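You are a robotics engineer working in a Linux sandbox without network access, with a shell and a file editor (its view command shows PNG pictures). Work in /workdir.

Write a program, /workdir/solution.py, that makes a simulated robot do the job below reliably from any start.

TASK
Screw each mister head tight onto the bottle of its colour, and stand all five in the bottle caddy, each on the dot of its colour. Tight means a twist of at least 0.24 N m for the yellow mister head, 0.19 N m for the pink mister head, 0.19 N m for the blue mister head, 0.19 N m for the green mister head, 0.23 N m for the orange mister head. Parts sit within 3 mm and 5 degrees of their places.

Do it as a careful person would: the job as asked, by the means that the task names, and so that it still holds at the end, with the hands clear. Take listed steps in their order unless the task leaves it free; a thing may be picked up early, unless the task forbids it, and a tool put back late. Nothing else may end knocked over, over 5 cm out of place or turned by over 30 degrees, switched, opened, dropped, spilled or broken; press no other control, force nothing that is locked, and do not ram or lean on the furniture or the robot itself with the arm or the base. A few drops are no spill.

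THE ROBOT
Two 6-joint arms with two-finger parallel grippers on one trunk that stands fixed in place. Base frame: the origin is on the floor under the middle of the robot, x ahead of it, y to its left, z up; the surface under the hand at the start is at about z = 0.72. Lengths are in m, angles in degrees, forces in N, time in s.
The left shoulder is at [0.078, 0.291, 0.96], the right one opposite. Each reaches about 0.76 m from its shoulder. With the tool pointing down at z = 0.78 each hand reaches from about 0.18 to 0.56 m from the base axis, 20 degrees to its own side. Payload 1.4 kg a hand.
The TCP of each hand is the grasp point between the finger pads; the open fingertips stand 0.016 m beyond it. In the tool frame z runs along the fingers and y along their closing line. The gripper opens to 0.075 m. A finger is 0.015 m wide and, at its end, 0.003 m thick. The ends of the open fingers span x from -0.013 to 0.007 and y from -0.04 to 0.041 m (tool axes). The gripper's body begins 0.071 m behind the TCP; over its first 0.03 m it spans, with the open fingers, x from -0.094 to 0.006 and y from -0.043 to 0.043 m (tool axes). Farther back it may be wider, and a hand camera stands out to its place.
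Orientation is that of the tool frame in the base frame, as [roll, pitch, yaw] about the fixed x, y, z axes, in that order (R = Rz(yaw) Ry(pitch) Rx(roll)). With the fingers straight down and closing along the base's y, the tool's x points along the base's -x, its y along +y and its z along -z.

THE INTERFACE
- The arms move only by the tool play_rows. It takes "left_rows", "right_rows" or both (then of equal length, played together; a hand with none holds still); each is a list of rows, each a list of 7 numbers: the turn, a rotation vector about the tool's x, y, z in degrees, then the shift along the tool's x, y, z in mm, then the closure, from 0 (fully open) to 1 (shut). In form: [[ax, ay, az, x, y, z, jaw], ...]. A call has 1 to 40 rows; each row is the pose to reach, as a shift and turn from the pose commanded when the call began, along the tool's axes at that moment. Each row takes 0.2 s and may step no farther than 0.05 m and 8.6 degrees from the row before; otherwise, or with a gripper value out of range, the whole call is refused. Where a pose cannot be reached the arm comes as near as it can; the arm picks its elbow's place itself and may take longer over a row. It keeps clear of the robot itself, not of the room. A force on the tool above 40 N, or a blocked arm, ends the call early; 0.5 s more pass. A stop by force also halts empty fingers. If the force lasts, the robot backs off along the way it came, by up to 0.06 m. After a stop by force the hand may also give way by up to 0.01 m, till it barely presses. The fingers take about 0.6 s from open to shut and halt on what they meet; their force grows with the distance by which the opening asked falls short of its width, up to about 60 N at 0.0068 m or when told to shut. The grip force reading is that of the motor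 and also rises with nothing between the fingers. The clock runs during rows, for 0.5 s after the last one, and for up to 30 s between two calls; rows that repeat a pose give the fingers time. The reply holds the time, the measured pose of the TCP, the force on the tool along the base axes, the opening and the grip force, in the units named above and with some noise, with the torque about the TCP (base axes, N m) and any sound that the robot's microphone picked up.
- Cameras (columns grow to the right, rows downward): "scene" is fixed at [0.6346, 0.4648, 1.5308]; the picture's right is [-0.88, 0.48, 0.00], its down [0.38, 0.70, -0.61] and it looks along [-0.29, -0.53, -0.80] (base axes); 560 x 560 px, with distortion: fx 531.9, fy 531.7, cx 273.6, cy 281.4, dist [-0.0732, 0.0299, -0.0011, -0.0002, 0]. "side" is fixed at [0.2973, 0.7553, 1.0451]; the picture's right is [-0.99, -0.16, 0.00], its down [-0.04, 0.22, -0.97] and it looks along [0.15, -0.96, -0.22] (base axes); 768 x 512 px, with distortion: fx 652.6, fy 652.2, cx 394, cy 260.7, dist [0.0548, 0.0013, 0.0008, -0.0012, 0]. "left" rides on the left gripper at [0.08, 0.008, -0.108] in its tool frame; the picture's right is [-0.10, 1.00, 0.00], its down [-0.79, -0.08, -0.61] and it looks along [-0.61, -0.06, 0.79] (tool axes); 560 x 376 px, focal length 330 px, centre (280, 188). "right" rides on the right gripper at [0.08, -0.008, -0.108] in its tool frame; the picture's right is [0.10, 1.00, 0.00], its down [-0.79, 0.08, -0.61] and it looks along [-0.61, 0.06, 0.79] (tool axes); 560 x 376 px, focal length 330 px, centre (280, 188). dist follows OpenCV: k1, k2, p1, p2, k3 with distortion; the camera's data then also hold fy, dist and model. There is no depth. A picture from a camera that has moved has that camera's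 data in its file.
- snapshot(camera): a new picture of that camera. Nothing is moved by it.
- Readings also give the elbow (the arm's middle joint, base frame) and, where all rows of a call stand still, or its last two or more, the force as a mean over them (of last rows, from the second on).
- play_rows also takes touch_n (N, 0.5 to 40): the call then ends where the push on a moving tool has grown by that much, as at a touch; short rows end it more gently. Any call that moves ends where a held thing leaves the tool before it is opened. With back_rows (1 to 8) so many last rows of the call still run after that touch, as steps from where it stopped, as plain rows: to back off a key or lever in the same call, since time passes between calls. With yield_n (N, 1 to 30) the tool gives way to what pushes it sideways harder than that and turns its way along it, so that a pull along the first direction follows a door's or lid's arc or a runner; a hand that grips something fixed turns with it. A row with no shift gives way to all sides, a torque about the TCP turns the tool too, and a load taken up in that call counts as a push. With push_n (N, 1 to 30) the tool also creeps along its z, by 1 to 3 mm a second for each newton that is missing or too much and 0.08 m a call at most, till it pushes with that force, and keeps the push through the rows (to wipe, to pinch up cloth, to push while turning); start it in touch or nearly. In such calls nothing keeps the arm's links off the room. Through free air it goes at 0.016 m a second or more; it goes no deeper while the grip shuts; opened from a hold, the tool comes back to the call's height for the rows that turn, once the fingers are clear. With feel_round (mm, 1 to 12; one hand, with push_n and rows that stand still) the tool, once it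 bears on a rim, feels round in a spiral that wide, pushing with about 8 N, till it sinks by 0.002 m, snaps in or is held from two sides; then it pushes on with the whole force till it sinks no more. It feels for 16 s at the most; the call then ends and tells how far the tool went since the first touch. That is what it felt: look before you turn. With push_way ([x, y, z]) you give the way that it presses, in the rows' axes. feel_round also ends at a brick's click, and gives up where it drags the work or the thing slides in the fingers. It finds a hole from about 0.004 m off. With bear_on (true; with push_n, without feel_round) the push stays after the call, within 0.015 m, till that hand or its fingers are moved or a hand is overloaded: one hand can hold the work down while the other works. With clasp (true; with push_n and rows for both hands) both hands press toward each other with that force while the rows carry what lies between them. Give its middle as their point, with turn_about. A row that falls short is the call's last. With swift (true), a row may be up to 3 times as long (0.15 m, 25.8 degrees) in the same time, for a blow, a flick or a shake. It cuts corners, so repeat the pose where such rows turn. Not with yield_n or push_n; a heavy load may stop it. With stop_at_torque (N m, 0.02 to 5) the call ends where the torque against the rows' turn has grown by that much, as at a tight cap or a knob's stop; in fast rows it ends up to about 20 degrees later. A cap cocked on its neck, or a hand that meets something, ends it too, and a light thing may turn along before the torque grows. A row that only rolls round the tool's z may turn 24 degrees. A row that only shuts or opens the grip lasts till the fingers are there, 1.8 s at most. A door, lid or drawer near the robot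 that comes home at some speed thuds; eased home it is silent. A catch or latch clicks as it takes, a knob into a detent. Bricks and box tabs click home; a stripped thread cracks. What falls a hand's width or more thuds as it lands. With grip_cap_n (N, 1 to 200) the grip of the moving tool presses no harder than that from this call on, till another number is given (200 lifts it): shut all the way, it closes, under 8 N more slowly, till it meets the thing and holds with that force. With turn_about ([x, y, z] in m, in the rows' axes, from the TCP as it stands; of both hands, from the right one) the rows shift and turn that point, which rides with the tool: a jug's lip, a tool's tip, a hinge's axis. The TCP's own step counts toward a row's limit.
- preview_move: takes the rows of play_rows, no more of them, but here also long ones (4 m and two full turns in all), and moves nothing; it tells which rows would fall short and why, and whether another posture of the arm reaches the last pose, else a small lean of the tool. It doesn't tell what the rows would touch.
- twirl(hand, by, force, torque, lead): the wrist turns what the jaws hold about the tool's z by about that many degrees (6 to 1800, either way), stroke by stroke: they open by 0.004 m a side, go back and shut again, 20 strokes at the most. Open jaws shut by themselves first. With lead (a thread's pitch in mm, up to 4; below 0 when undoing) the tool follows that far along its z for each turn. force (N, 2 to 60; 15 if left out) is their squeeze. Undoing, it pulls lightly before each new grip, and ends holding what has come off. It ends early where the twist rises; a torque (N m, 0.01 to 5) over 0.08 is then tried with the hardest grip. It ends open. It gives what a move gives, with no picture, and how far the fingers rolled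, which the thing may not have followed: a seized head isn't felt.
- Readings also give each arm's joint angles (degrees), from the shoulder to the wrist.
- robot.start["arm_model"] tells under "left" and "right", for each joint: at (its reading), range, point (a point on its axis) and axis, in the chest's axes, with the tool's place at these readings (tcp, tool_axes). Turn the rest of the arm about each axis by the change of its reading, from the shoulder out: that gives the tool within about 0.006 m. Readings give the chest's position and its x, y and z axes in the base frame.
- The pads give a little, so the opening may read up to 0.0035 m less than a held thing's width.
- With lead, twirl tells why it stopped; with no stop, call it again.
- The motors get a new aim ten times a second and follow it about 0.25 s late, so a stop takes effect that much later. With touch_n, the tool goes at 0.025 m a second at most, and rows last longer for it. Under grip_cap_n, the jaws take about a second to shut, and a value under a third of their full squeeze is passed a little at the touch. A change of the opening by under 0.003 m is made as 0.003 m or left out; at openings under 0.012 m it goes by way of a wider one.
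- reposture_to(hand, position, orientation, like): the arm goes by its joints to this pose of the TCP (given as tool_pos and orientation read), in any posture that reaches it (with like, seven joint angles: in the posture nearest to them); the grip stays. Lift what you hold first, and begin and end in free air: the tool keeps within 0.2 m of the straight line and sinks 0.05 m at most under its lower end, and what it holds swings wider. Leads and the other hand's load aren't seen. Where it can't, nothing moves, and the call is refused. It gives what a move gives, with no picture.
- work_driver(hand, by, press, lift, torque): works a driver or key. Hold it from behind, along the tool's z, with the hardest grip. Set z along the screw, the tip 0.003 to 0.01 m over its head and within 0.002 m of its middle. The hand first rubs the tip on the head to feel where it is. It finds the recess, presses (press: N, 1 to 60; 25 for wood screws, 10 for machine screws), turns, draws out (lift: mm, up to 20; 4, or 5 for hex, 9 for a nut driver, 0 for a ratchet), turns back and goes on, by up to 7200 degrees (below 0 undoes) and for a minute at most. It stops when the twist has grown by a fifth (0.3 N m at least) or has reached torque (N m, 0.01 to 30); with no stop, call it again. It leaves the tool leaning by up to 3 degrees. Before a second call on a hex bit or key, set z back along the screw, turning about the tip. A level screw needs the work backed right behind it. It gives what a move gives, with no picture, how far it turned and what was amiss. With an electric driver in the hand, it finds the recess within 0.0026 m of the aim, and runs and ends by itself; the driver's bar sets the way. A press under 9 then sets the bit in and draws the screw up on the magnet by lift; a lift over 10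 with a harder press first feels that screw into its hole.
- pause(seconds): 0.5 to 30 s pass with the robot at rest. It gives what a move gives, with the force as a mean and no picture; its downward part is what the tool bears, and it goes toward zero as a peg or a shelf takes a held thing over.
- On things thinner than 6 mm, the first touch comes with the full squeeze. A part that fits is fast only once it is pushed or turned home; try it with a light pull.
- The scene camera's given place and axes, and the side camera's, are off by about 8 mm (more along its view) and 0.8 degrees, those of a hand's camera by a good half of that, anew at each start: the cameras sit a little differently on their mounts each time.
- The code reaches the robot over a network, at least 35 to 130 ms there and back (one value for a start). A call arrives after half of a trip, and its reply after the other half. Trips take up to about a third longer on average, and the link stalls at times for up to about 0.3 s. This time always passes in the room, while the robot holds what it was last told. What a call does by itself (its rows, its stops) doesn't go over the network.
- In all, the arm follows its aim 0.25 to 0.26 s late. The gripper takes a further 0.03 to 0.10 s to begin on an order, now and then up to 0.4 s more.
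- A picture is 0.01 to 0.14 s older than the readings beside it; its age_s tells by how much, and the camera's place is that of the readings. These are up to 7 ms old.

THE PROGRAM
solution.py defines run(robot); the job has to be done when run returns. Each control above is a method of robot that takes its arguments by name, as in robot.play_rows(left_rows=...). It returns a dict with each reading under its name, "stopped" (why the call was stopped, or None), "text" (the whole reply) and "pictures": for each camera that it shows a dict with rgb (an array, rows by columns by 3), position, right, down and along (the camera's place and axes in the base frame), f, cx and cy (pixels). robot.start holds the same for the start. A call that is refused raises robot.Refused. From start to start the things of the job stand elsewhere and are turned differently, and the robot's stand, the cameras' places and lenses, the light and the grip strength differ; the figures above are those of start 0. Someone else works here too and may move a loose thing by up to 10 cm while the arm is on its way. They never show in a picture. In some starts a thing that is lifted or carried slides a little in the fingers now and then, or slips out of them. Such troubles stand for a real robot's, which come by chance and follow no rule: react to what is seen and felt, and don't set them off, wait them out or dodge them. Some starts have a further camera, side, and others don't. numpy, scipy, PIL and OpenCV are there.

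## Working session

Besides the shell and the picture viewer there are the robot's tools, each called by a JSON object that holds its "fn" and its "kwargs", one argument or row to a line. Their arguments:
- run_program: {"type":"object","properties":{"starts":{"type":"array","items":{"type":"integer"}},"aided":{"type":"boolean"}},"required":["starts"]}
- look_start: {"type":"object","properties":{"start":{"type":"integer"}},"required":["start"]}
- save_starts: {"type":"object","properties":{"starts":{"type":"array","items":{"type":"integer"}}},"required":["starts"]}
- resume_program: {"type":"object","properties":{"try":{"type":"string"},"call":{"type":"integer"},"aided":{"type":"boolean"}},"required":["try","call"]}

Start 0 reads:
t: 0.0
left_tool_pos: [0.2953, 0.1554, 0.9715]
left_orientation: [-179.6, 0.0, 179.7]
left_contact_force: [0.5, 0.5, -0.7]
left_moment: [-0.02, -0.01, -0.02]
left_gripper_width: 0.0749
left_grip_force: 0.0
left_joint angles: [27.2, 9.1, 0.0, 96.7, 74.0, 89.6, 26.9]
left_elbow: [0.115, 0.2719, 1.221]
right_tool_pos: [0.2606, -0.465, 0.9977]
right_orientation: [-179.3, 0.0, 179.7]
right_contact_force: [0.3, 0.0, 0.4]
right_moment: [0.02, 0.02, 0.0]
right_gripper_width: 0.0749
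right_grip_force: 0.1
right_joint angles: [-33.7, 4.8, 0.0, 95.6, 79.2, 90.6, -33.5]
right_elbow: [0.0951, -0.3229, 1.2229]
chest position: [-0.0001, -0.0001, 0.9601]
chest axes: [[1.0, 0.0, 0.0], [0.0, 1.0, 0.0], [0.0, 0.0, 1.0]]
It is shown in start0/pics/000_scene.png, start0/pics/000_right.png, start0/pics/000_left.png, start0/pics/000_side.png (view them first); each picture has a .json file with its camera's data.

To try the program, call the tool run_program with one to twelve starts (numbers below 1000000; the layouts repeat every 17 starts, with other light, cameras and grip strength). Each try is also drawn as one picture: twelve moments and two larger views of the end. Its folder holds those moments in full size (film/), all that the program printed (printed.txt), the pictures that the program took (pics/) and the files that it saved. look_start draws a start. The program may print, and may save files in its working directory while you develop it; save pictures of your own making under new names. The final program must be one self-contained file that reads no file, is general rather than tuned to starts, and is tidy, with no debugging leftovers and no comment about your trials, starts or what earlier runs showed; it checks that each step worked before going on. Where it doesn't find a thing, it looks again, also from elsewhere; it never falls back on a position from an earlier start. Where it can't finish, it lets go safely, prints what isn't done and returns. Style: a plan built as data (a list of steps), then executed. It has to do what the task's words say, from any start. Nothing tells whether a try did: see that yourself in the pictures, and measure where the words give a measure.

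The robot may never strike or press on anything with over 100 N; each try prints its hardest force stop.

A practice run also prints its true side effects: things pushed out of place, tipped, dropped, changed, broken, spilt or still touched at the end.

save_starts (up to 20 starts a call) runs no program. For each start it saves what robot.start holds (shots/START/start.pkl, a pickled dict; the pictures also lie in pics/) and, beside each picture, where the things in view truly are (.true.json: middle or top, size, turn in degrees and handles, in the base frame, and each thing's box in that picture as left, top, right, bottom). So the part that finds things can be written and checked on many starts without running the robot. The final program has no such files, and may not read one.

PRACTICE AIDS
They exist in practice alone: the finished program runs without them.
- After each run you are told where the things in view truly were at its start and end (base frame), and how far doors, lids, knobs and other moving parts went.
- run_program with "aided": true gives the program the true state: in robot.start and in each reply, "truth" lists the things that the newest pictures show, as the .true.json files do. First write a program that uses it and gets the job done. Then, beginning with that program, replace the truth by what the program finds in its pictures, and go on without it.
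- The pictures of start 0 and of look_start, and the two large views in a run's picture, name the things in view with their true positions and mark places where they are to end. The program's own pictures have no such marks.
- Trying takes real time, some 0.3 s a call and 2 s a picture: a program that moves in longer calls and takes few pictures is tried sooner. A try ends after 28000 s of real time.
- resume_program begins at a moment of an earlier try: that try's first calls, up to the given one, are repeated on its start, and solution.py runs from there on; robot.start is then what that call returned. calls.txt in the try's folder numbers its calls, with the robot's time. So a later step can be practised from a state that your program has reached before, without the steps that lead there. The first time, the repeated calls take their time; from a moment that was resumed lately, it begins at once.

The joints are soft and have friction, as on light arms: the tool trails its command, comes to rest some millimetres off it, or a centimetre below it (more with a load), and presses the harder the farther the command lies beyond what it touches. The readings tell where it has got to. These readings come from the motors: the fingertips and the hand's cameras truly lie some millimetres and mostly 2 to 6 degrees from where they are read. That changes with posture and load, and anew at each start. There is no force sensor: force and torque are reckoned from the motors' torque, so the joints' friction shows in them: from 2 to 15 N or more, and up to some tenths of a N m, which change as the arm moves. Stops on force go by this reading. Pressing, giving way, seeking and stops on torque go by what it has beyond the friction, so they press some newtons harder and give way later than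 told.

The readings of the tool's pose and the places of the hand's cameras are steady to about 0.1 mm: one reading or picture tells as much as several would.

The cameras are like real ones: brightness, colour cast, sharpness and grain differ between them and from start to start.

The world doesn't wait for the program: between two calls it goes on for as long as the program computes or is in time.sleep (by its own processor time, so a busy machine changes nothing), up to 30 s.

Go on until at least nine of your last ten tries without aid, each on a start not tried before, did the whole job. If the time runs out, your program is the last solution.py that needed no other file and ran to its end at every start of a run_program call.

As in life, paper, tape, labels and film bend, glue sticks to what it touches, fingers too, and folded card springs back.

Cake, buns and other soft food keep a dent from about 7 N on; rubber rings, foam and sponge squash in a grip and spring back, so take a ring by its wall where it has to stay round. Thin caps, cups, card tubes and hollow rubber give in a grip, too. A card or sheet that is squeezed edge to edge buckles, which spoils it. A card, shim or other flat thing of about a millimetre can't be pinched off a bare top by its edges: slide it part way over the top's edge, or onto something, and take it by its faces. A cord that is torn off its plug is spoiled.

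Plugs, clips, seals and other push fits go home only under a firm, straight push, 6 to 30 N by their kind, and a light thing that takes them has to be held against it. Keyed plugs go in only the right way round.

```bash
cd /workdir; ls -laR . | head -50; for f in start0/pics/*.json; do echo $f; cat $f; echo; done; nproc; free -g; python3 -V; pip list 2>/dev/null
```

```text
.:
total 16
drwxr-xr-x  4 agent agent 4096 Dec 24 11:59 .
drwxr-xr-x 22 root  root  4096 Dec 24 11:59 ..
drwxr-xr-x  2 agent agent 4096 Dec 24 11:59 pics
drwxr-xr-x  3 agent agent 4096 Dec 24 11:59 start0

./pics:
total 8
drwxr-xr-x 2 agent agent 4096 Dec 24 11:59 .
drwxr-xr-x 4 agent agent 4096 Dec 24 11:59 ..

./start0:
total 12
drwxr-xr-x 3 agent agent 4096 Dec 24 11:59 .
drwxr-xr-x 4 agent agent 4096 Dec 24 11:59 ..
drwxr-xr-x 2 agent agent 4096 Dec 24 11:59 pics

./start0/pics:
total 1648
drwxr-xr-x 2 agent agent   4096 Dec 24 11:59 .
drwxr-xr-x 3 agent agent   4096 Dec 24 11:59 ..
-rw-r--r-- 1 agent agent    198 Jan  1  1970 000_left.json
-rw-r--r-- 1 agent agent 284186 Jan  1  1970 000_left.png
-rw-r--r-- 1 agent agent    198 Jan  1  1970 000_right.json
-rw-r--r-- 1 agent agent 270853 Jan  1  1970 000_right.png
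-rw-r--r-- 1 agent agent    277 Jan  1  1970 000_scene.json
-rw-r--r-- 1 agent agent 503071 Jan  1  1970 000_scene.png
-rw-r--r-- 1 agent agent    277 Jan  1  1970 000_side.json
-rw-r--r-- 1 agent agent 597946 Jan  1  1970 000_side.png
start0/pics/000_left.json
{"position": [0.2147, 0.1643, 1.0787], "right": [0.1023, 0.9947, -0.0068], "down": [0.7873, -0.0768, 0.6117], "along": [0.608, -0.068, -0.7911], "f": 329.6, "cx": 280.0, "cy": 188.0, "age_s": 0.033}
start0/pics/000_right.json
{"position": [0.181, -0.4718, 1.1052], "right": [-0.0927, 0.9956, -0.0107], "down": [0.7883, 0.0799, 0.6101], "along": [0.6082, 0.048, -0.7923], "f": 329.6, "cx": 280.0, "cy": 188.0, "age_s": 0.024}
start0/pics/000_scene.json
{"position": [0.6346, 0.4648, 1.5308], "right": [-0.8764, 0.4815, 0.0], "down": [0.3829, 0.6969, -0.6064], "along": [-0.292, -0.5315, -0.7952], "f": 531.9, "cx": 273.6, "cy": 281.4, "fy": 531.7, "dist": [-0.0732, 0.0299, -0.0011, -0.0002, 0], "model": "radial", "age_s": 0.046}
start0/pics/000_side.json
{"position": [0.2973, 0.7553, 1.0451], "right": [-0.9875, -0.1579, 0.0], "down": [-0.0354, 0.2216, -0.9745], "along": [0.1539, -0.9623, -0.2244], "f": 652.6, "cx": 394.0, "cy": 260.7, "fy": 652.2, "dist": [0.0548, 0.0013, 0.0008, -0.0012, 0], "model": "radial", "age_s": 0.021}
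2
               total        used        free      shared  buff/cache   available
Mem:               3           0           3           0           0           3
Swap:              0           0           0
Python 3.13.15
```

View /workdir/start0/pics/000_scene.png

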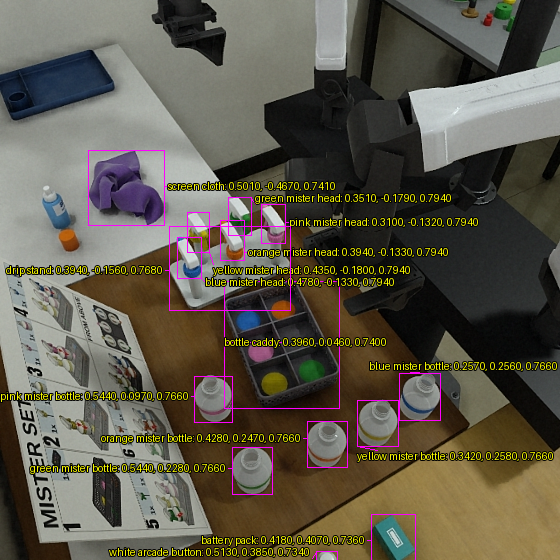

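View /workdir/start0/pics/000_side.png

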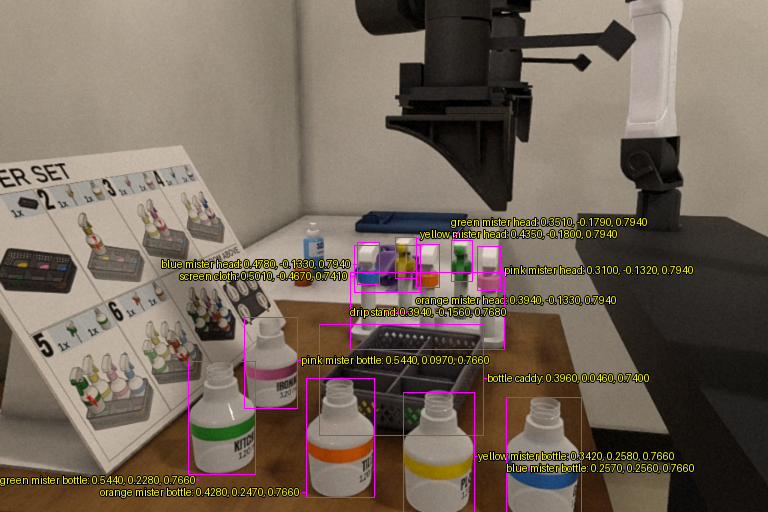

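View /workdir/start0/pics/000_left.png

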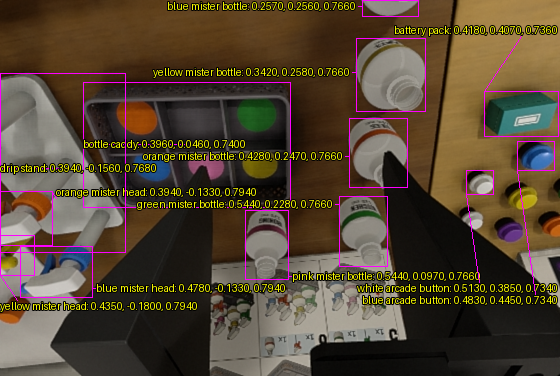

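View /workdir/start0/pics/000_right.png

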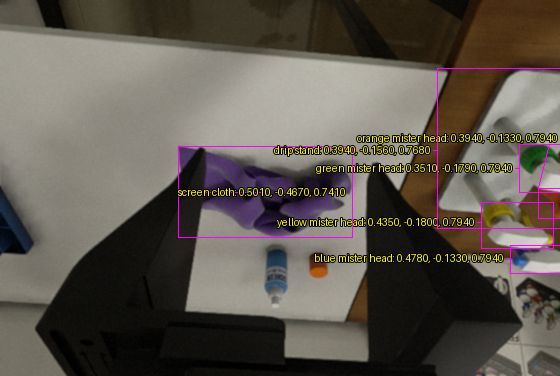

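{"fn": "save_starts", "kwargs": {
  "starts": [0,1,2,3,4,5,6,7,8,9,10,11,12,13,14,15,16]
}}

```text
shots/0: start.pkl, pics/000_scene.true.json, pics/000_right.true.json, pics/000_left.true.json, pics/000_side.true.json
shots/1: start.pkl, pics/000_scene.true.json, pics/000_right.true.json, pics/000_left.true.json, pics/000_side.true.json
shots/2: start.pkl, pics/000_scene.true.json, pics/000_right.true.json, pics/000_left.true.json, pics/000_side.true.json
shots/3: start.pkl, pics/000_scene.true.json, pics/000_right.true.json, pics/000_left.true.json, pics/000_side.true.json
shots/4: start.pkl, pics/000_scene.true.json, pics/000_right.true.json, pics/000_left.true.json, pics/000_side.true.json
shots/5: start.pkl, pics/000_scene.true.json, pics/000_right.true.json, pics/000_left.true.json, pics/000_side.true.json
shots/6: start.pkl, pics/000_scene.true.json, pics/000_right.true.json, pics/000_left.true.json, pics/000_side.true.json
shots/7: start.pkl, pics/000_scene.true.json, pics/000_right.true.json, pics/000_left.true.json, pics/000_side.true.json
shots/8: start.pkl, pics/000_scene.true.json, pics/000_right.true.json, pics/000_left.true.json, pics/000_side.true.json
shots/9: start.pkl, pics/000_scene.true.json, pics/000_right.true.json, pics/000_left.true.json, pics/000_side.true.json
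shots/10: start.pkl, pics/000_scene.true.json, pics/000_right.true.json, pics/000_left.true.json, pics/000_side.true.json
shots/11: start.pkl, pics/000_scene.true.json, pics/000_right.true.json, pics/000_left.true.json, pics/000_side.true.json
shots/12: start.pkl, pics/000_scene.true.json, pics/000_right.true.json, pics/000_left.true.json, pics/000_side.true.json
shots/13: start.pkl, pics/000_scene.true.json, pics/000_right.true.json, pics/000_left.true.json, pics/000_side.true.json
shots/14: start.pkl, pics/000_scene.true.json, pics/000_right.true.json, pics/000_left.true.json, pics/000_side.true.json
shots/15: start.pkl, pics/000_scene.true.json, pics/000_right.true.json, pics/000_left.true.json, pics/000_side.true.json
shots/16: start.pkl, pics/000_scene.true.json, pics/000_right.true.json, pics/000_left.true.json, pics/000_side.true.json
```

```bash
cd /workdir; ls -R shots/0; cat shots/0/pics/000_scene.true.json; echo; python3 -c "
import pickle,numpy as np
d=pickle.load(open('shots/0/start.pkl','rb'))
for k,v in d.items():
    if k=='pictures':
        for c,p in v.items(): print(c,{a:(b if a!='rgb' else b.shape) for a,b in p.items()})
    else: print(k,':',v)
"; python3 -c "import numpy,scipy,cv2,PIL;print(numpy.__version__,scipy.__version__,cv2.__version__,PIL.__version__)"; python3 -c "import matplotlib"; python3 -c "import mujoco"; python3 -c "import torch"; python3 -c "import sklearn"; which gcc g++ cc
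```

```text
shots/0:
pics
start.pkl

shots/0/pics:
000_left.json
000_left.png
000_left.true.json
000_right.json
000_right.png
000_right.true.json
000_scene.json
000_scene.png
000_scene.true.json
000_side.json
000_side.png
000_side.true.json
{"time_s": 0.0, "things": [{"name": "bottle caddy", "centre": [0.396, 0.046, 0.74], "size": [0.208, 0.14, 0.04], "yaw": -99.0, "tilt": 0, "foot_top_z": [0.72, 0.76], "box": [224, 281, 339, 408]}, {"name": "yellow mister bottle", "centre": [0.342, 0.258, 0.766], "size": [0.058, 0.058, 0.092], "yaw": -99.0, "tilt": 0, "foot_top_z": [0.72, 0.812], "box": [357, 400, 398, 446]}, {"name": "pink mister bottle", "centre": [0.544, 0.097, 0.766], "size": [0.058, 0.058, 0.092], "yaw": -114.0, "tilt": 0, "foot_top_z": [0.72, 0.812], "box": [194, 376, 232, 422]}, {"name": "blue mister bottle", "centre": [0.257, 0.256, 0.766], "size": [0.058, 0.058, 0.092], "yaw": -94.0, "tilt": 0, "foot_top_z": [0.72, 0.812], "box": [399, 373, 440, 420]}, {"name": "green mister bottle", "centre": [0.544, 0.228, 0.766], "size": [0.058, 0.058, 0.092], "yaw": -100.0, "tilt": 0, "foot_top_z": [0.72, 0.812], "box": [232, 447, 272, 494]}, {"name": "orange mister bottle", "centre": [0.428, 0.247, 0.766], "size": [0.058, 0.058, 0.092], "yaw": -102.0, "tilt": 0, "foot_top_z": [0.72, 0.812], "box": [307, 421, 347, 467]}, {"name": "yellow mister head", "centre": [0.435, -0.18, 0.794], "size": [0.067, 0.03, 0.117], "yaw": -90.0, "tilt": 0, "foot_top_z": [0.736, 0.853], "box": [187, 212, 209, 252]}, {"name": "pink mister head", "centre": [0.31, -0.132, 0.794], "size": [0.067, 0.03, 0.117], "yaw": 90.0, "tilt": 0, "foot_top_z": [0.736, 0.853], "box": [261, 204, 285, 243]}, {"name": "blue mister head", "centre": [0.478, -0.133, 0.794], "size": [0.067, 0.03, 0.117], "yaw": 90.0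, "tilt": 0, "foot_top_z": [0.736, 0.853], "box": [177, 237, 201, 278]}, {"name": "green mister head", "centre": [0.351, -0.179, 0.794], "size": [0.067, 0.03, 0.117], "yaw": -90.0, "tilt": 0, "foot_top_z": [0.736, 0.853], "box": [228, 197, 251, 235]}, {"name": "orange mister head", "centre": [0.394, -0.133, 0.794], "size": [0.067, 0.03, 0.117], "yaw": 90.0, "tilt": 0, "foot_top_z": [0.736, 0.853], "box": [220, 220, 244, 260]}, {"name": "screen cloth", "centre": [0.501, -0.467, 0.741], "corners": [[0.452, -0.366, 0.721], [0.431, -0.604, 0.721], [0.523, -0.598, 0.729], [0.569, -0.43, 0.736]], "top_z": 0.778, "own_corners": [[0.494, -0.351, 0.721], [0.483, -0.453, 0.721], [0.431, -0.604, 0.721], [0.548, -0.413, 0.747]], "lies_open": 0.26, "box": [88, 150, 164, 225]}, {"name": "battery pack", "centre": [0.418, 0.407, 0.736], "size": [0.054, 0.03, 0.033], "yaw": -90.0, "tilt": 0, "foot_top_z": [0.72, 0.753], "box": [371, 514, 415, 566]}, {"name": "white arcade button", "centre": [0.513, 0.385, 0.734], "size": [0.028, 0.028, 0.028], "yaw": -90.0, "tilt": 0, "foot_top_z": [0.72, 0.748], "box": [316, 551, 337, 572]}, {"name": "drip stand", "centre": [0.394, -0.156, 0.768], "size": [0.12, 0.216, 0.096], "yaw": -90.0, "tilt": 0, "foot_top_z": [0.72, 0.816], "box": [169, 226, 290, 310]}, {"name": "blue arcade button", "centre": [0.483, 0.445, 0.734], "size": [0.034, 0.034, 0.028], "yaw": -90.0, "tilt": 0, "foot_top_z": [0.72, 0.749]}]}
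stopped : None
text : t: 0.0
left_tool_pos: [0.2953, 0.1554, 0.9715]
left_orientation: [-179.6, 0.0, 179.7]
left_contact_force: [0.5, 0.5, -0.7]
left_moment: [-0.02, -0.01, -0.02]
left_gripper_width: 0.0749
left_grip_force: 0.0
left_joint angles: [27.2, 9.1, 0.0, 96.7, 74.0, 89.6, 26.9]
left_elbow: [0.115, 0.2719, 1.221]
right_tool_pos: [0.2606, -0.465, 0.9977]
right_orientation: [-179.3, 0.0, 179.7]
right_contact_force: [0.3, 0.0, 0.4]
right_moment: [0.02, 0.02, 0.0]
right_gripper_width: 0.0749
right_grip_force: 0.1
right_joint angles: [-33.7, 4.8, 0.0, 95.6, 79.2, 90.6, -33.5]
right_elbow: [0.0951, -0.3229, 1.2229]
chest position: [-0.0001, -0.0001, 0.9601]
chest axes: [[1.0, 0.0, 0.0], [0.0, 1.0, 0.0], [0.0, 0.0, 1.0]]
t : 0.0
left_tool_pos : [0.2953, 0.1554, 0.9715]
left_orientation : [-179.6, 0.0, 179.7]
left_contact_force : [0.5, 0.5, -0.7]
left_moment : [-0.02, -0.01, -0.02]
left_gripper_width : 0.0749
left_grip_force : 0.0
left_joint angles : [27.2, 9.1, 0.0, 96.7, 74.0, 89.6, 26.9]
left_elbow : [0.115, 0.2719, 1.221]
right_tool_pos : [0.2606, -0.465, 0.9977]
right_orientation : [-179.3, 0.0, 179.7]
right_contact_force : [0.3, 0.0, 0.4]
right_moment : [0.02, 0.02, 0.0]
right_gripper_width : 0.0749
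right_grip_force : 0.1
right_joint angles : [-33.7, 4.8, 0.0, 95.6, 79.2, 90.6, -33.5]
right_elbow : [0.0951, -0.3229, 1.2229]
chest position : [-0.0001, -0.0001, 0.9601]
chest axes : [[1.0, 0.0, 0.0], [0.0, 1.0, 0.0], [0.0, 0.0, 1.0]]
scene {'position': array([0.6346, 0.4648, 1.5308]), 'right': array([-0.8764,  0.4815,  0.    ]), 'down': array([ 0.3829,  0.6969, -0.6064]), 'along': array([-0.292 , -0.5315, -0.7952]), 'f': 531.9, 'cx': 273.6, 'cy': 281.4, 'fy': 531.7, 'dist': array([-0.0732,  0.0299, -0.0011, -0.0002,  0.    ]), 'model': 'radial', 'age_s': 0.046, 'rgb': (560, 560, 3)}
right {'position': array([ 0.181 , -0.4718,  1.1052]), 'right': array([-0.0927,  0.9956, -0.0107]), 'down': array([0.7883, 0.0799, 0.6101]), 'along': array([ 0.6082,  0.048 , -0.7923]), 'f': 329.6, 'cx': 280.0, 'cy': 188.0, 'age_s': 0.024, 'rgb': (376, 560, 3)}
left {'position': array([0.2147, 0.1643, 1.0787]), 'right': array([ 0.1023,  0.9947, -0.0068]), 'down': array([ 0.7873, -0.0768,  0.6117]), 'along': array([ 0.608 , -0.068 , -0.7911]), 'f': 329.6, 'cx': 280.0, 'cy': 188.0, 'age_s': 0.033, 'rgb': (376, 560, 3)}
side {'position': array([0.2973, 0.7553, 1.0451]), 'right': array([-0.9875, -0.1579,  0.    ]), 'down': array([-0.0354,  0.2216, -0.9745]), 'along': array([ 0.1539, -0.9623, -0.2244]), 'f': 652.6, 'cx': 394.0, 'cy': 260.7, 'fy': 652.2, 'dist': array([ 0.0548,  0.0013,  0.0008, -0.0012,  0.    ]), 'model': 'radial', 'age_s': 0.021, 'rgb': (512, 768, 3)}
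arm_model : {'left': {'at': [27.21, 9.1, 0.0, 96.7, 74.03, 89.63, 26.94], 'range': [[-148.0, 173.0], [-88.0, 118.0], [0.0, 0.0], [2.0, 175.0], [-88.0, 88.0], [2.0, 178.0], [-118.0, 118.0]], 'point': [[0.06, 0.3, -0.0409], [0.0778, 0.2908, 0.0], [0.0778, 0.2908, 0.0], [0.1149, 0.2717, 0.2607], [0.3391, 0.1565, 0.2517], [0.3744, 0.1383, 0.1778], [0.3393, 0.1561, 0.1424]], 'axis': [[0.0, 0.0, -1.0], [0.4573, 0.8893, 0.0], [0.0, 0.0, 0.0], [0.4573, 0.8893, 0.0], [0.4573, 0.8893, 0.0], [0.8893, -0.4573, 0.003], [0.0003, 0.0071, 1.0]], 'slides': [False, False, False, False, False, False, False], 'tcp': [0.2952, 0.1554, 0.0114], 'tool_axes': [[-1.0, 0.0047, 0.0003], [0.0047, 1.0, -0.0071], [-0.0003, -0.0071, -1.0]]}, 'right': {'at': [-33.75, 4.78, 0.0, 95.65, 79.24, 90.56, -33.48], 'range': [[-148.0, 173.0], [-88.0, 118.0], [0.0, 0.0], [2.0, 175.0], [-88.0, 88.0], [2.0, 178.0], [-118.0, 118.0]], 'point': [[0.06, -0.3, -0.0409], [0.0766, -0.3111, 0.0], [0.0766, -0.3111, 0.0], [0.0949, -0.3233, 0.2631], [0.3043, -0.4632, 0.2777], [0.3375, -0.4854, 0.204], [0.3046, -0.4639, 0.1684]], 'axis': [[0.0, 0.0, 1.0], [0.5556, 0.8315, 0.0], [0.0, 0.0, 0.0], [0.5556, 0.8315, 0.0], [0.5556, 0.8315, 0.0], [-0.8315, 0.5556, -0.0058], [-0.0007, -0.0113, -0.9999]], 'slides': [False, False, False, False, False, False, False], 'tcp': [0.2605, -0.4651, 0.0375], 'tool_axes': [[-1.0, 0.0047, 0.0006], [0.0047, 0.9999, -0.0113], [-0.0007, -0.0113, -0.9999]]}}
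2.3.5 1.16.1 4.12.0 12.3.0Traceback (most recent call last):
  File "<string>", line 1, in <module>
    import matplotlib
ModuleNotFoundError: No module named 'matplotlib'
Traceback (most recent call last):
  File "<string>", line 1, in <module>
    import torch
ModuleNotFoundError: No module named 'torch'
Traceback (most recent call last):
  File "<string>", line 1, in <module>
    import sklearn
ModuleNotFoundError: No module named 'sklearn'
which: no gcc in (/usr/local/sbin:/usr/local/bin:/usr/sbin:/usr/bin:/sbin:/bin)
which: no g++ in (/usr/local/sbin:/usr/local/bin:/usr/sbin:/usr/bin:/sbin:/bin)
which: no cc in (/usr/local/sbin:/usr/local/bin:/usr/sbin:/usr/bin:/sbin:/bin)
```

```bash
cd /workdir; mkdir -p tools out; cat > tools/mont.py <<'E'
import pickle,numpy as np,cv2,sys
def load(s): return pickle.load(open(f'/workdir/shots/{s}/start.pkl','rb'))
if __name__=='__main__':
    for k,ss in enumerate([range(0,6),range(6,12),range(12,17)]):
        ims=[]
        for s in ss:
            im=load(s)['pictures']['scene']['rgb'][:,:,::-1].copy()
            cv2.putText(im,str(s),(10,30),0,1,(0,0,255),2); ims.append(im)
        while len(ims)<6: ims.append(np.zeros_like(ims[0]))
        cv2.imwrite(f'out/m{k}.png',np.vstack([np.hstack(ims[:3]),np.hstack(ims[3:])]))
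E
python3 tools/mont.py
python3 - <<'E'
import json,pickle
for s in range(17):
    d=pickle.load(open(f'shots/{s}/start.pkl','rb'))
    T={}
    for c in d['pictures']:
        for t in json.load(open(f'shots/{s}/pics/000_{c}.true.json'))['things']: T[t['name']]=t
    print('==',s,list(d['pictures']),d['left_tool_pos'],d['right_tool_pos'],d['pictures']['scene']['position'],d['chest position'])
    for n in ['bottle caddy','drip stand']:
        t=T[n];print('  ',n,t['centre'],t['size'],t['yaw'])
    print('   B',[(n.split()[0][0],t['centre'][:2]) for n,t in T.items() if 'mister bottle' in n],{tuple(t['size']+t['foot_top_z']) for n,t in T.items() if 'mister bottle' in n})
    print('   H',[(n.split()[0][0],t['centre'][:2],t['yaw']) for n,t in T.items() if 'mister head' in n],{tuple(t['size']+t['foot_top_z']) for n,t in T.items() if 'mister head' in n})
E
```

```text
== 0 ['scene', 'right', 'left', 'side'] [0.2953, 0.1554, 0.9715] [0.2606, -0.465, 0.9977] [0.6346 0.4648 1.5308] [-0.0001, -0.0001, 0.9601]
   bottle caddy [0.396, 0.046, 0.74] [0.208, 0.14, 0.04] -99.0
   drip stand [0.394, -0.156, 0.768] [0.12, 0.216, 0.096] -90.0
   B [('y', [0.342, 0.258]), ('p', [0.544, 0.097]), ('b', [0.257, 0.256]), ('g', [0.544, 0.228]), ('o', [0.428, 0.247])] {(0.058, 0.058, 0.092, 0.72, 0.812)}
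   H [('y', [0.435, -0.18], -90.0), ('p', [0.31, -0.132], 90.0), ('b', [0.478, -0.133], 90.0), ('g', [0.351, -0.179], -90.0), ('o', [0.394, -0.133], 90.0)] {(0.067, 0.03, 0.117, 0.736, 0.853)}
== 1 ['scene', 'right', 'left', 'side'] [0.2563, 0.4672, 0.9687] [0.2656, -0.4579, 0.97] [ 0.1684 -0.5856  1.6025] [-0.0001, -0.0001, 0.96]
   bottle caddy [0.438, 0.045, 0.74] [0.208, 0.14, 0.04] -89.0Traceback (most recent call last):
  File "<stdin>", line 9, in <module>
KeyError: 'drip stand'
```

View /workdir/out/m0.png

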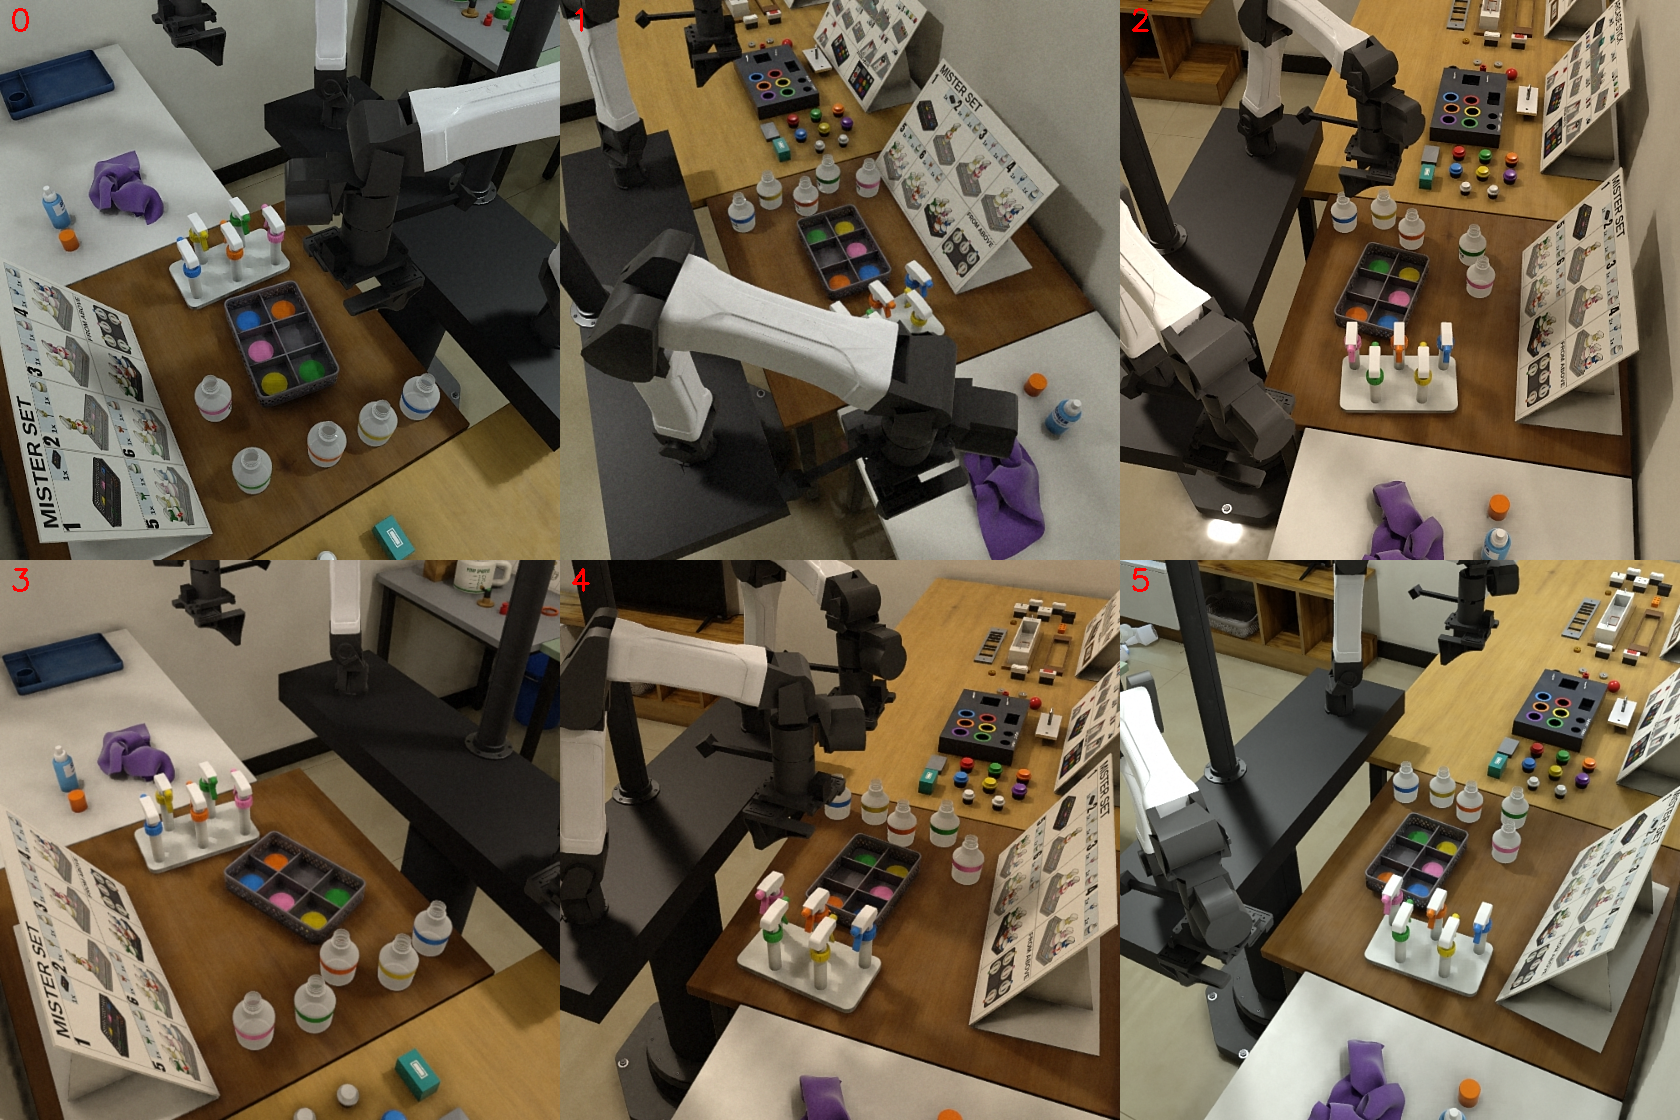

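```bash
cd /workdir; python3 - <<'E'
import json,pickle
for s in range(17):
    d=pickle.load(open(f'shots/{s}/start.pkl','rb'))
    T={}
    for c in d['pictures']:
        for t in json.load(open(f'shots/{s}/pics/000_{c}.true.json'))['things']: T[t['name']]=t
    print('==',s,'side' in d['pictures'],d['left_tool_pos'],d['right_tool_pos'],d['pictures']['scene']['position'], d['pictures']['side']['position'] if 'side' in d['pictures'] else '')
    print('  ',[(n[:6],T[n]['centre'],T[n]['yaw']) for n in ['bottle caddy','drip stand'] if n in T])
    print('   B',*[(n.split()[0][0],*t['centre'][:2]) for n,t in T.items() if 'mister bottle' in n],{tuple(t['size']+t['foot_top_z']) for n,t in T.items() if 'mister bottle' in n})
    print('   H',*[(n.split()[0][0],*t['centre'][:2],t['yaw']) for n,t in T.items() if 'mister head' in n])
E
```

```text
== 0 True [0.2953, 0.1554, 0.9715] [0.2606, -0.465, 0.9977] [0.6346 0.4648 1.5308] [0.2973 0.7553 1.0451]
   [('bottle', [0.396, 0.046, 0.74], -99.0), ('drip s', [0.394, -0.156, 0.768], -90.0)]
   B ('y', 0.342, 0.258) ('p', 0.544, 0.097) ('b', 0.257, 0.256) ('g', 0.544, 0.228) ('o', 0.428, 0.247) {(0.058, 0.058, 0.092, 0.72, 0.812)}
   H ('y', 0.435, -0.18, -90.0) ('p', 0.31, -0.132, 90.0) ('b', 0.478, -0.133, 90.0) ('g', 0.351, -0.179, -90.0) ('o', 0.394, -0.133, 90.0)
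== 1 True [0.2563, 0.4672, 0.9687] [0.2656, -0.4579, 0.97] [ 0.1684 -0.5856  1.6025] [0.7253 0.8205 1.1964]
   [('bottle', [0.438, 0.045, 0.74], -89.0)]
   B ('y', 0.342, 0.258) ('p', 0.57, 0.211) ('b', 0.263, 0.213) ('g', 0.487, 0.258) ('o', 0.414, 0.208) {(0.058, 0.058, 0.092, 0.72, 0.812)}
   H ('y', 0.487, -0.189, -79.0) ('p', 0.354, -0.168, 101.0) ('b', 0.519, -0.135, 101.0) ('g', 0.404, -0.205, -79.0) ('o', 0.437, -0.151, 101.0)
== 2 True [0.3141, 0.1179, 0.9711] [0.2588, -0.467, 1.0022] [ 0.5669 -0.841   1.8424] [-0.0186  1.0227  1.1096]
   [('bottle', [0.381, 0.044, 0.74], -99.0), ('drip s', [0.449, -0.162, 0.768], -80.0)]
   B ('y', 0.342, 0.258) ('p', 0.574, 0.098) ('b', 0.257, 0.232) ('g', 0.548, 0.183) ('o', 0.413, 0.207) {(0.058, 0.058, 0.092, 0.72, 0.812)}
   H ('y', 0.495, -0.178, -80.0) ('p', 0.363, -0.153, 100.0) ('b', 0.528, -0.125, 100.0) ('g', 0.412, -0.192, -80.0) ('o', 0.446, -0.139, 100.0)
== 3 True [0.2588, 0.4652, 1.013] [0.2643, -0.4605, 0.9695] [0.7505 0.6422 1.5051] [0.2236 0.8951 1.138 ]
   [('bottle', [0.39, 0.032, 0.74], -68.0)]
   B ('y', 0.342, 0.258) ('p', 0.574, 0.24) ('b', 0.258, 0.233) ('g', 0.487, 0.258) ('o', 0.414, 0.208) {(0.058, 0.058, 0.092, 0.72, 0.812)}
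   H ('y', 0.521, -0.203, -94.0) ('p', 0.398, -0.148, 86.0) ('b', 0.566, -0.159, 86.0) ('g', 0.437, -0.197, -94.0) ('o', 0.482, -0.153, 86.0)
== 4 True [0.2978, 0.151, 0.9712] [0.3035, -0.14, 0.9715] [ 0.6833 -0.8722  1.5831] [0.0124 1.0826 1.2172]
   [('bottle', [0.395, 0.04, 0.74], -98.0), ('drip s', [0.368, -0.167, 0.768], -97.0)]
   B ('y', 0.342, 0.258) ('p', 0.561, 0.144) ('b', 0.263, 0.247) ('g', 0.494, 0.237) ('o', 0.414, 0.208) {(0.058, 0.058, 0.092, 0.72, 0.812)}
   H ('y', 0.407, -0.195, -97.0) ('p', 0.288, -0.133, 83.0) ('b', 0.455, -0.154, 83.0) ('g', 0.324, -0.184, -97.0) ('o', 0.371, -0.143, 83.0)
== 5 True [0.2572, 0.4682, 0.9699] [0.2666, -0.4577, 0.9708] [ 0.7652 -0.8695  1.7831] [-0.0246  1.6107  1.1637]
   [('bottle', [0.375, 0.046, 0.74], -92.0)]
   B ('y', 0.34, 0.253) ('p', 0.525, 0.153) ('b', 0.26, 0.233) ('g', 0.508, 0.259) ('o', 0.413, 0.235) {(0.058, 0.058, 0.092, 0.72, 0.812)}
   H ('y', 0.529, -0.17, -87.0) ('p', 0.4, -0.13, 93.0) ('b', 0.568, -0.121, 93.0) ('g', 0.445, -0.175, -87.0) ('o', 0.484, -0.126, 93.0)
== 6 True [0.2588, 0.4644, 0.9981] [0.2615, -0.457, 1.0059] [ 0.6218 -0.7559  1.4819] [0.0841 0.1865 2.1594]
   [('bottle', [0.479, 0.045, 0.74], -94.0)]
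   B ('y', 0.442, 0.233) ('p', 0.657, 0.097) ('b', 0.354, 0.24) ('g', 0.591, 0.269) ('o', 0.515, 0.204) {(0.058, 0.058, 0.092, 0.72, 0.812)}
   H ('y', 0.484, -0.168, -86.0) ('p', 0.355, -0.13, 94.0) ('b', 0.523, -0.119, 94.0) ('g', 0.4, -0.174, -86.0) ('o', 0.439, -0.124, 94.0)
== 7 True [0.2616, 0.4593, 1.0243] [0.348, -0.1888, 0.9711] [0.482  0.6777 1.5337] [ 0.2029 -0.6712  1.1162]
   [('bottle', [0.403, 0.051, 0.74], -88.0), ('drip s', [0.41, -0.164, 0.768], -81.0)]
   B ('y', 0.342, 0.258) ('p', 0.596, 0.111) ('b', 0.264, 0.208) ('g', 0.502, 0.209) ('o', 0.414, 0.208) {(0.058, 0.058, 0.092, 0.72, 0.812)}
   H ('y', 0.455, -0.181, -81.0) ('p', 0.323, -0.154, 99.0) ('b', 0.489, -0.129, 99.0) ('g', 0.372, -0.194, -81.0) ('o', 0.406, -0.141, 99.0)
== 8 True [0.2963, 0.1534, 0.9715] [0.2595, -0.4608, 1.0231] [ 0.1718 -0.5453  1.6148] [0.1713 0.706  1.158 ]
   [('bottle', [0.389, 0.04, 0.74], -87.0), ('drip s', [0.464, -0.154, 0.768], -91.0)]
   B ('y', 0.342, 0.258) ('p', 0.524, 0.118) ('b', 0.26, 0.233) ('g', 0.507, 0.232) ('o', 0.422, 0.225) {(0.058, 0.058, 0.092, 0.72, 0.812)}
   H ('y', 0.505, -0.178, -91.0) ('p', 0.38, -0.128, 89.0) ('b', 0.548, -0.132, 89.0) ('g', 0.421, -0.176, -91.0) ('o', 0.464, -0.13, 89.0)
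== 9 True [0.2594, 0.0843, 1.0216] [0.3067, -0.1325, 0.9714] [0.2328 0.6625 1.3834] [ 0.046  -0.6709  1.0936]
   [('bottle', [0.407, 0.036, 0.74], -79.0), ('drip s', [0.383, -0.161, 0.768], -86.0)]
   B ('y', 0.343, 0.239) ('p', 0.567, 0.146) ('b', 0.257, 0.222) ('g', 0.573, 0.235) ('o', 0.427, 0.243) {(0.058, 0.058, 0.092, 0.72, 0.812)}
   H ('y', 0.426, -0.182, -86.0) ('p', 0.297, -0.143, 94.0) ('b', 0.465, -0.132, 94.0) ('g', 0.342, -0.187, -86.0) ('o', 0.381, -0.138, 94.0)
== 10 True [0.2961, 0.1536, 1.0304] [0.2631, -0.461, 0.97] [ 0.231  -0.5944  1.604 ] [0.1174 0.6717 1.2317]
   [('bottle', [0.39, 0.041, 0.74], -79.0), ('drip s', [0.491, -0.167, 0.768], -95.0)]
   B ('y', 0.342, 0.258) ('p', 0.559, 0.175) ('b', 0.263, 0.212) ('g', 0.524, 0.26) ('o', 0.443, 0.221) {(0.058, 0.058, 0.092, 0.72, 0.812)}
   H ('y', 0.531, -0.194, -95.0) ('p', 0.409, -0.136, 85.0) ('b', 0.577, -0.151, 85.0) ('g', 0.447, -0.187, -95.0) ('o', 0.493, -0.144, 85.0)
== 11 True [0.2554, 0.4684, 0.9697] [0.3123, -0.1184, 0.9715] [0.729  0.8126 1.8276] [ 0.2582 -0.6811  1.1456]
   [('bottle', [0.429, 0.047, 0.74], -84.0), ('drip s', [0.408, -0.162, 0.768], -99.0)]
   B ('y', 0.342, 0.258) ('p', 0.573, 0.234) ('b', 0.253, 0.242) ('g', 0.488, 0.254) ('o', 0.414, 0.208) {(0.058, 0.058, 0.092, 0.72, 0.812)}
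   H ('y', 0.446, -0.192, -99.0) ('p', 0.328, -0.127, 81.0) ('b', 0.494, -0.152, 81.0) ('g', 0.363, -0.179, -99.0) ('o', 0.411, -0.139, 81.0)
== 12 True [0.3106, 0.1227, 0.9945] [0.2682, -0.4525, 0.971] [ 0.5271 -0.7882  1.4224] [-0.0462  0.9897  1.3139]
   [('bottle', [0.406, 0.053, 0.74], -88.0), ('drip s', [0.424, -0.157, 0.768], -83.0)]
   B ('y', 0.34, 0.254) ('p', 0.576, 0.226) ('b', 0.263, 0.205) ('g', 0.488, 0.251) ('o', 0.414, 0.208) {(0.058, 0.058, 0.092, 0.72, 0.812)}
   H ('y', 0.469, -0.175, -83.0) ('p', 0.338, -0.145, 97.0) ('b', 0.504, -0.124, 97.0) ('g', 0.385, -0.186, -83.0) ('o', 0.421, -0.134, 97.0)
== 13 True [0.2539, 0.099, 1.0277] [0.2587, -0.4653, 0.9703] [-0.3808  1.5854  1.9795] [0.0913 0.7043 1.1357]
   [('bottle', [0.387, 0.037, 0.74], -92.0), ('drip s', [0.48, -0.177, 0.768], -83.0)]
   B ('y', 0.342, 0.258) ('p', 0.558, 0.131) ('b', 0.265, 0.23) ('g', 0.538, 0.238) ('o', 0.447, 0.239) {(0.058, 0.058, 0.092, 0.72, 0.812)}
   H ('y', 0.525, -0.194, -83.0) ('p', 0.394, -0.164, 97.0) ('b', 0.56, -0.143, 97.0) ('g', 0.441, -0.205, -83.0) ('o', 0.477, -0.154, 97.0)
== 14 True [0.3021, 0.1414, 0.9714] [0.2598, -0.4658, 0.9704] [ 0.4333 -0.7614  1.4538] [0.1468 0.7359 1.1079]
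   [('bottle', [0.396, 0.038, 0.74], -86.0), ('drip s', [0.441, -0.168, 0.768], -95.0)]
   B ('y', 0.342, 0.258) ('p', 0.55, 0.111) ('b', 0.25, 0.224) ('g', 0.497, 0.264) ('o', 0.412, 0.234) {(0.058, 0.058, 0.092, 0.72, 0.812)}
   H ('y', 0.48, -0.195, -95.0) ('p', 0.359, -0.138, 85.0) ('b', 0.526, -0.151, 85.0) ('g', 0.397, -0.188, -95.0) ('o', 0.442, -0.145, 85.0)
== 15 True [0.2633, 0.4605, 0.9705] [0.317, -0.1047, 0.9718] [ 0.6777 -0.8658  1.5305] [-0.2049  1.033   1.3882]
   [('bottle', [0.44, 0.032, 0.74], -91.0), ('drip s', [0.386, -0.168, 0.768], -86.0)]
   B ('y', 0.342, 0.258) ('p', 0.558, 0.142) ('b', 0.264, 0.264) ('g', 0.543, 0.226) ('o', 0.436, 0.206) {(0.058, 0.058, 0.092, 0.72, 0.812)}
   H ('y', 0.429, -0.189, -86.0) ('p', 0.301, -0.15, 94.0) ('b', 0.468, -0.139, 94.0) ('g', 0.346, -0.194, -86.0) ('o', 0.385, -0.145, 94.0)
== 16 True [0.2563, 0.4628, 1.0188] [0.301, -0.1445, 0.9712] [0.5626 0.7073 1.5192] [0.0414 1.2533 1.143 ]
   [('bottle', [0.463, 0.032, 0.74], -86.0), ('drip s', [0.33, -0.16, 0.768], -93.0)]
   B ('y', 0.342, 0.258) ('p', 0.564, 0.192) ('b', 0.258, 0.219) ('g', 0.487, 0.258) ('o', 0.414, 0.208) {(0.058, 0.058, 0.092, 0.72, 0.812)}
   H ('y', 0.371, -0.185, -93.0) ('p', 0.247, -0.133, 87.0) ('b', 0.415, -0.141, 87.0) ('g', 0.287, -0.181, -93.0) ('o', 0.331, -0.137, 87.0)
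```

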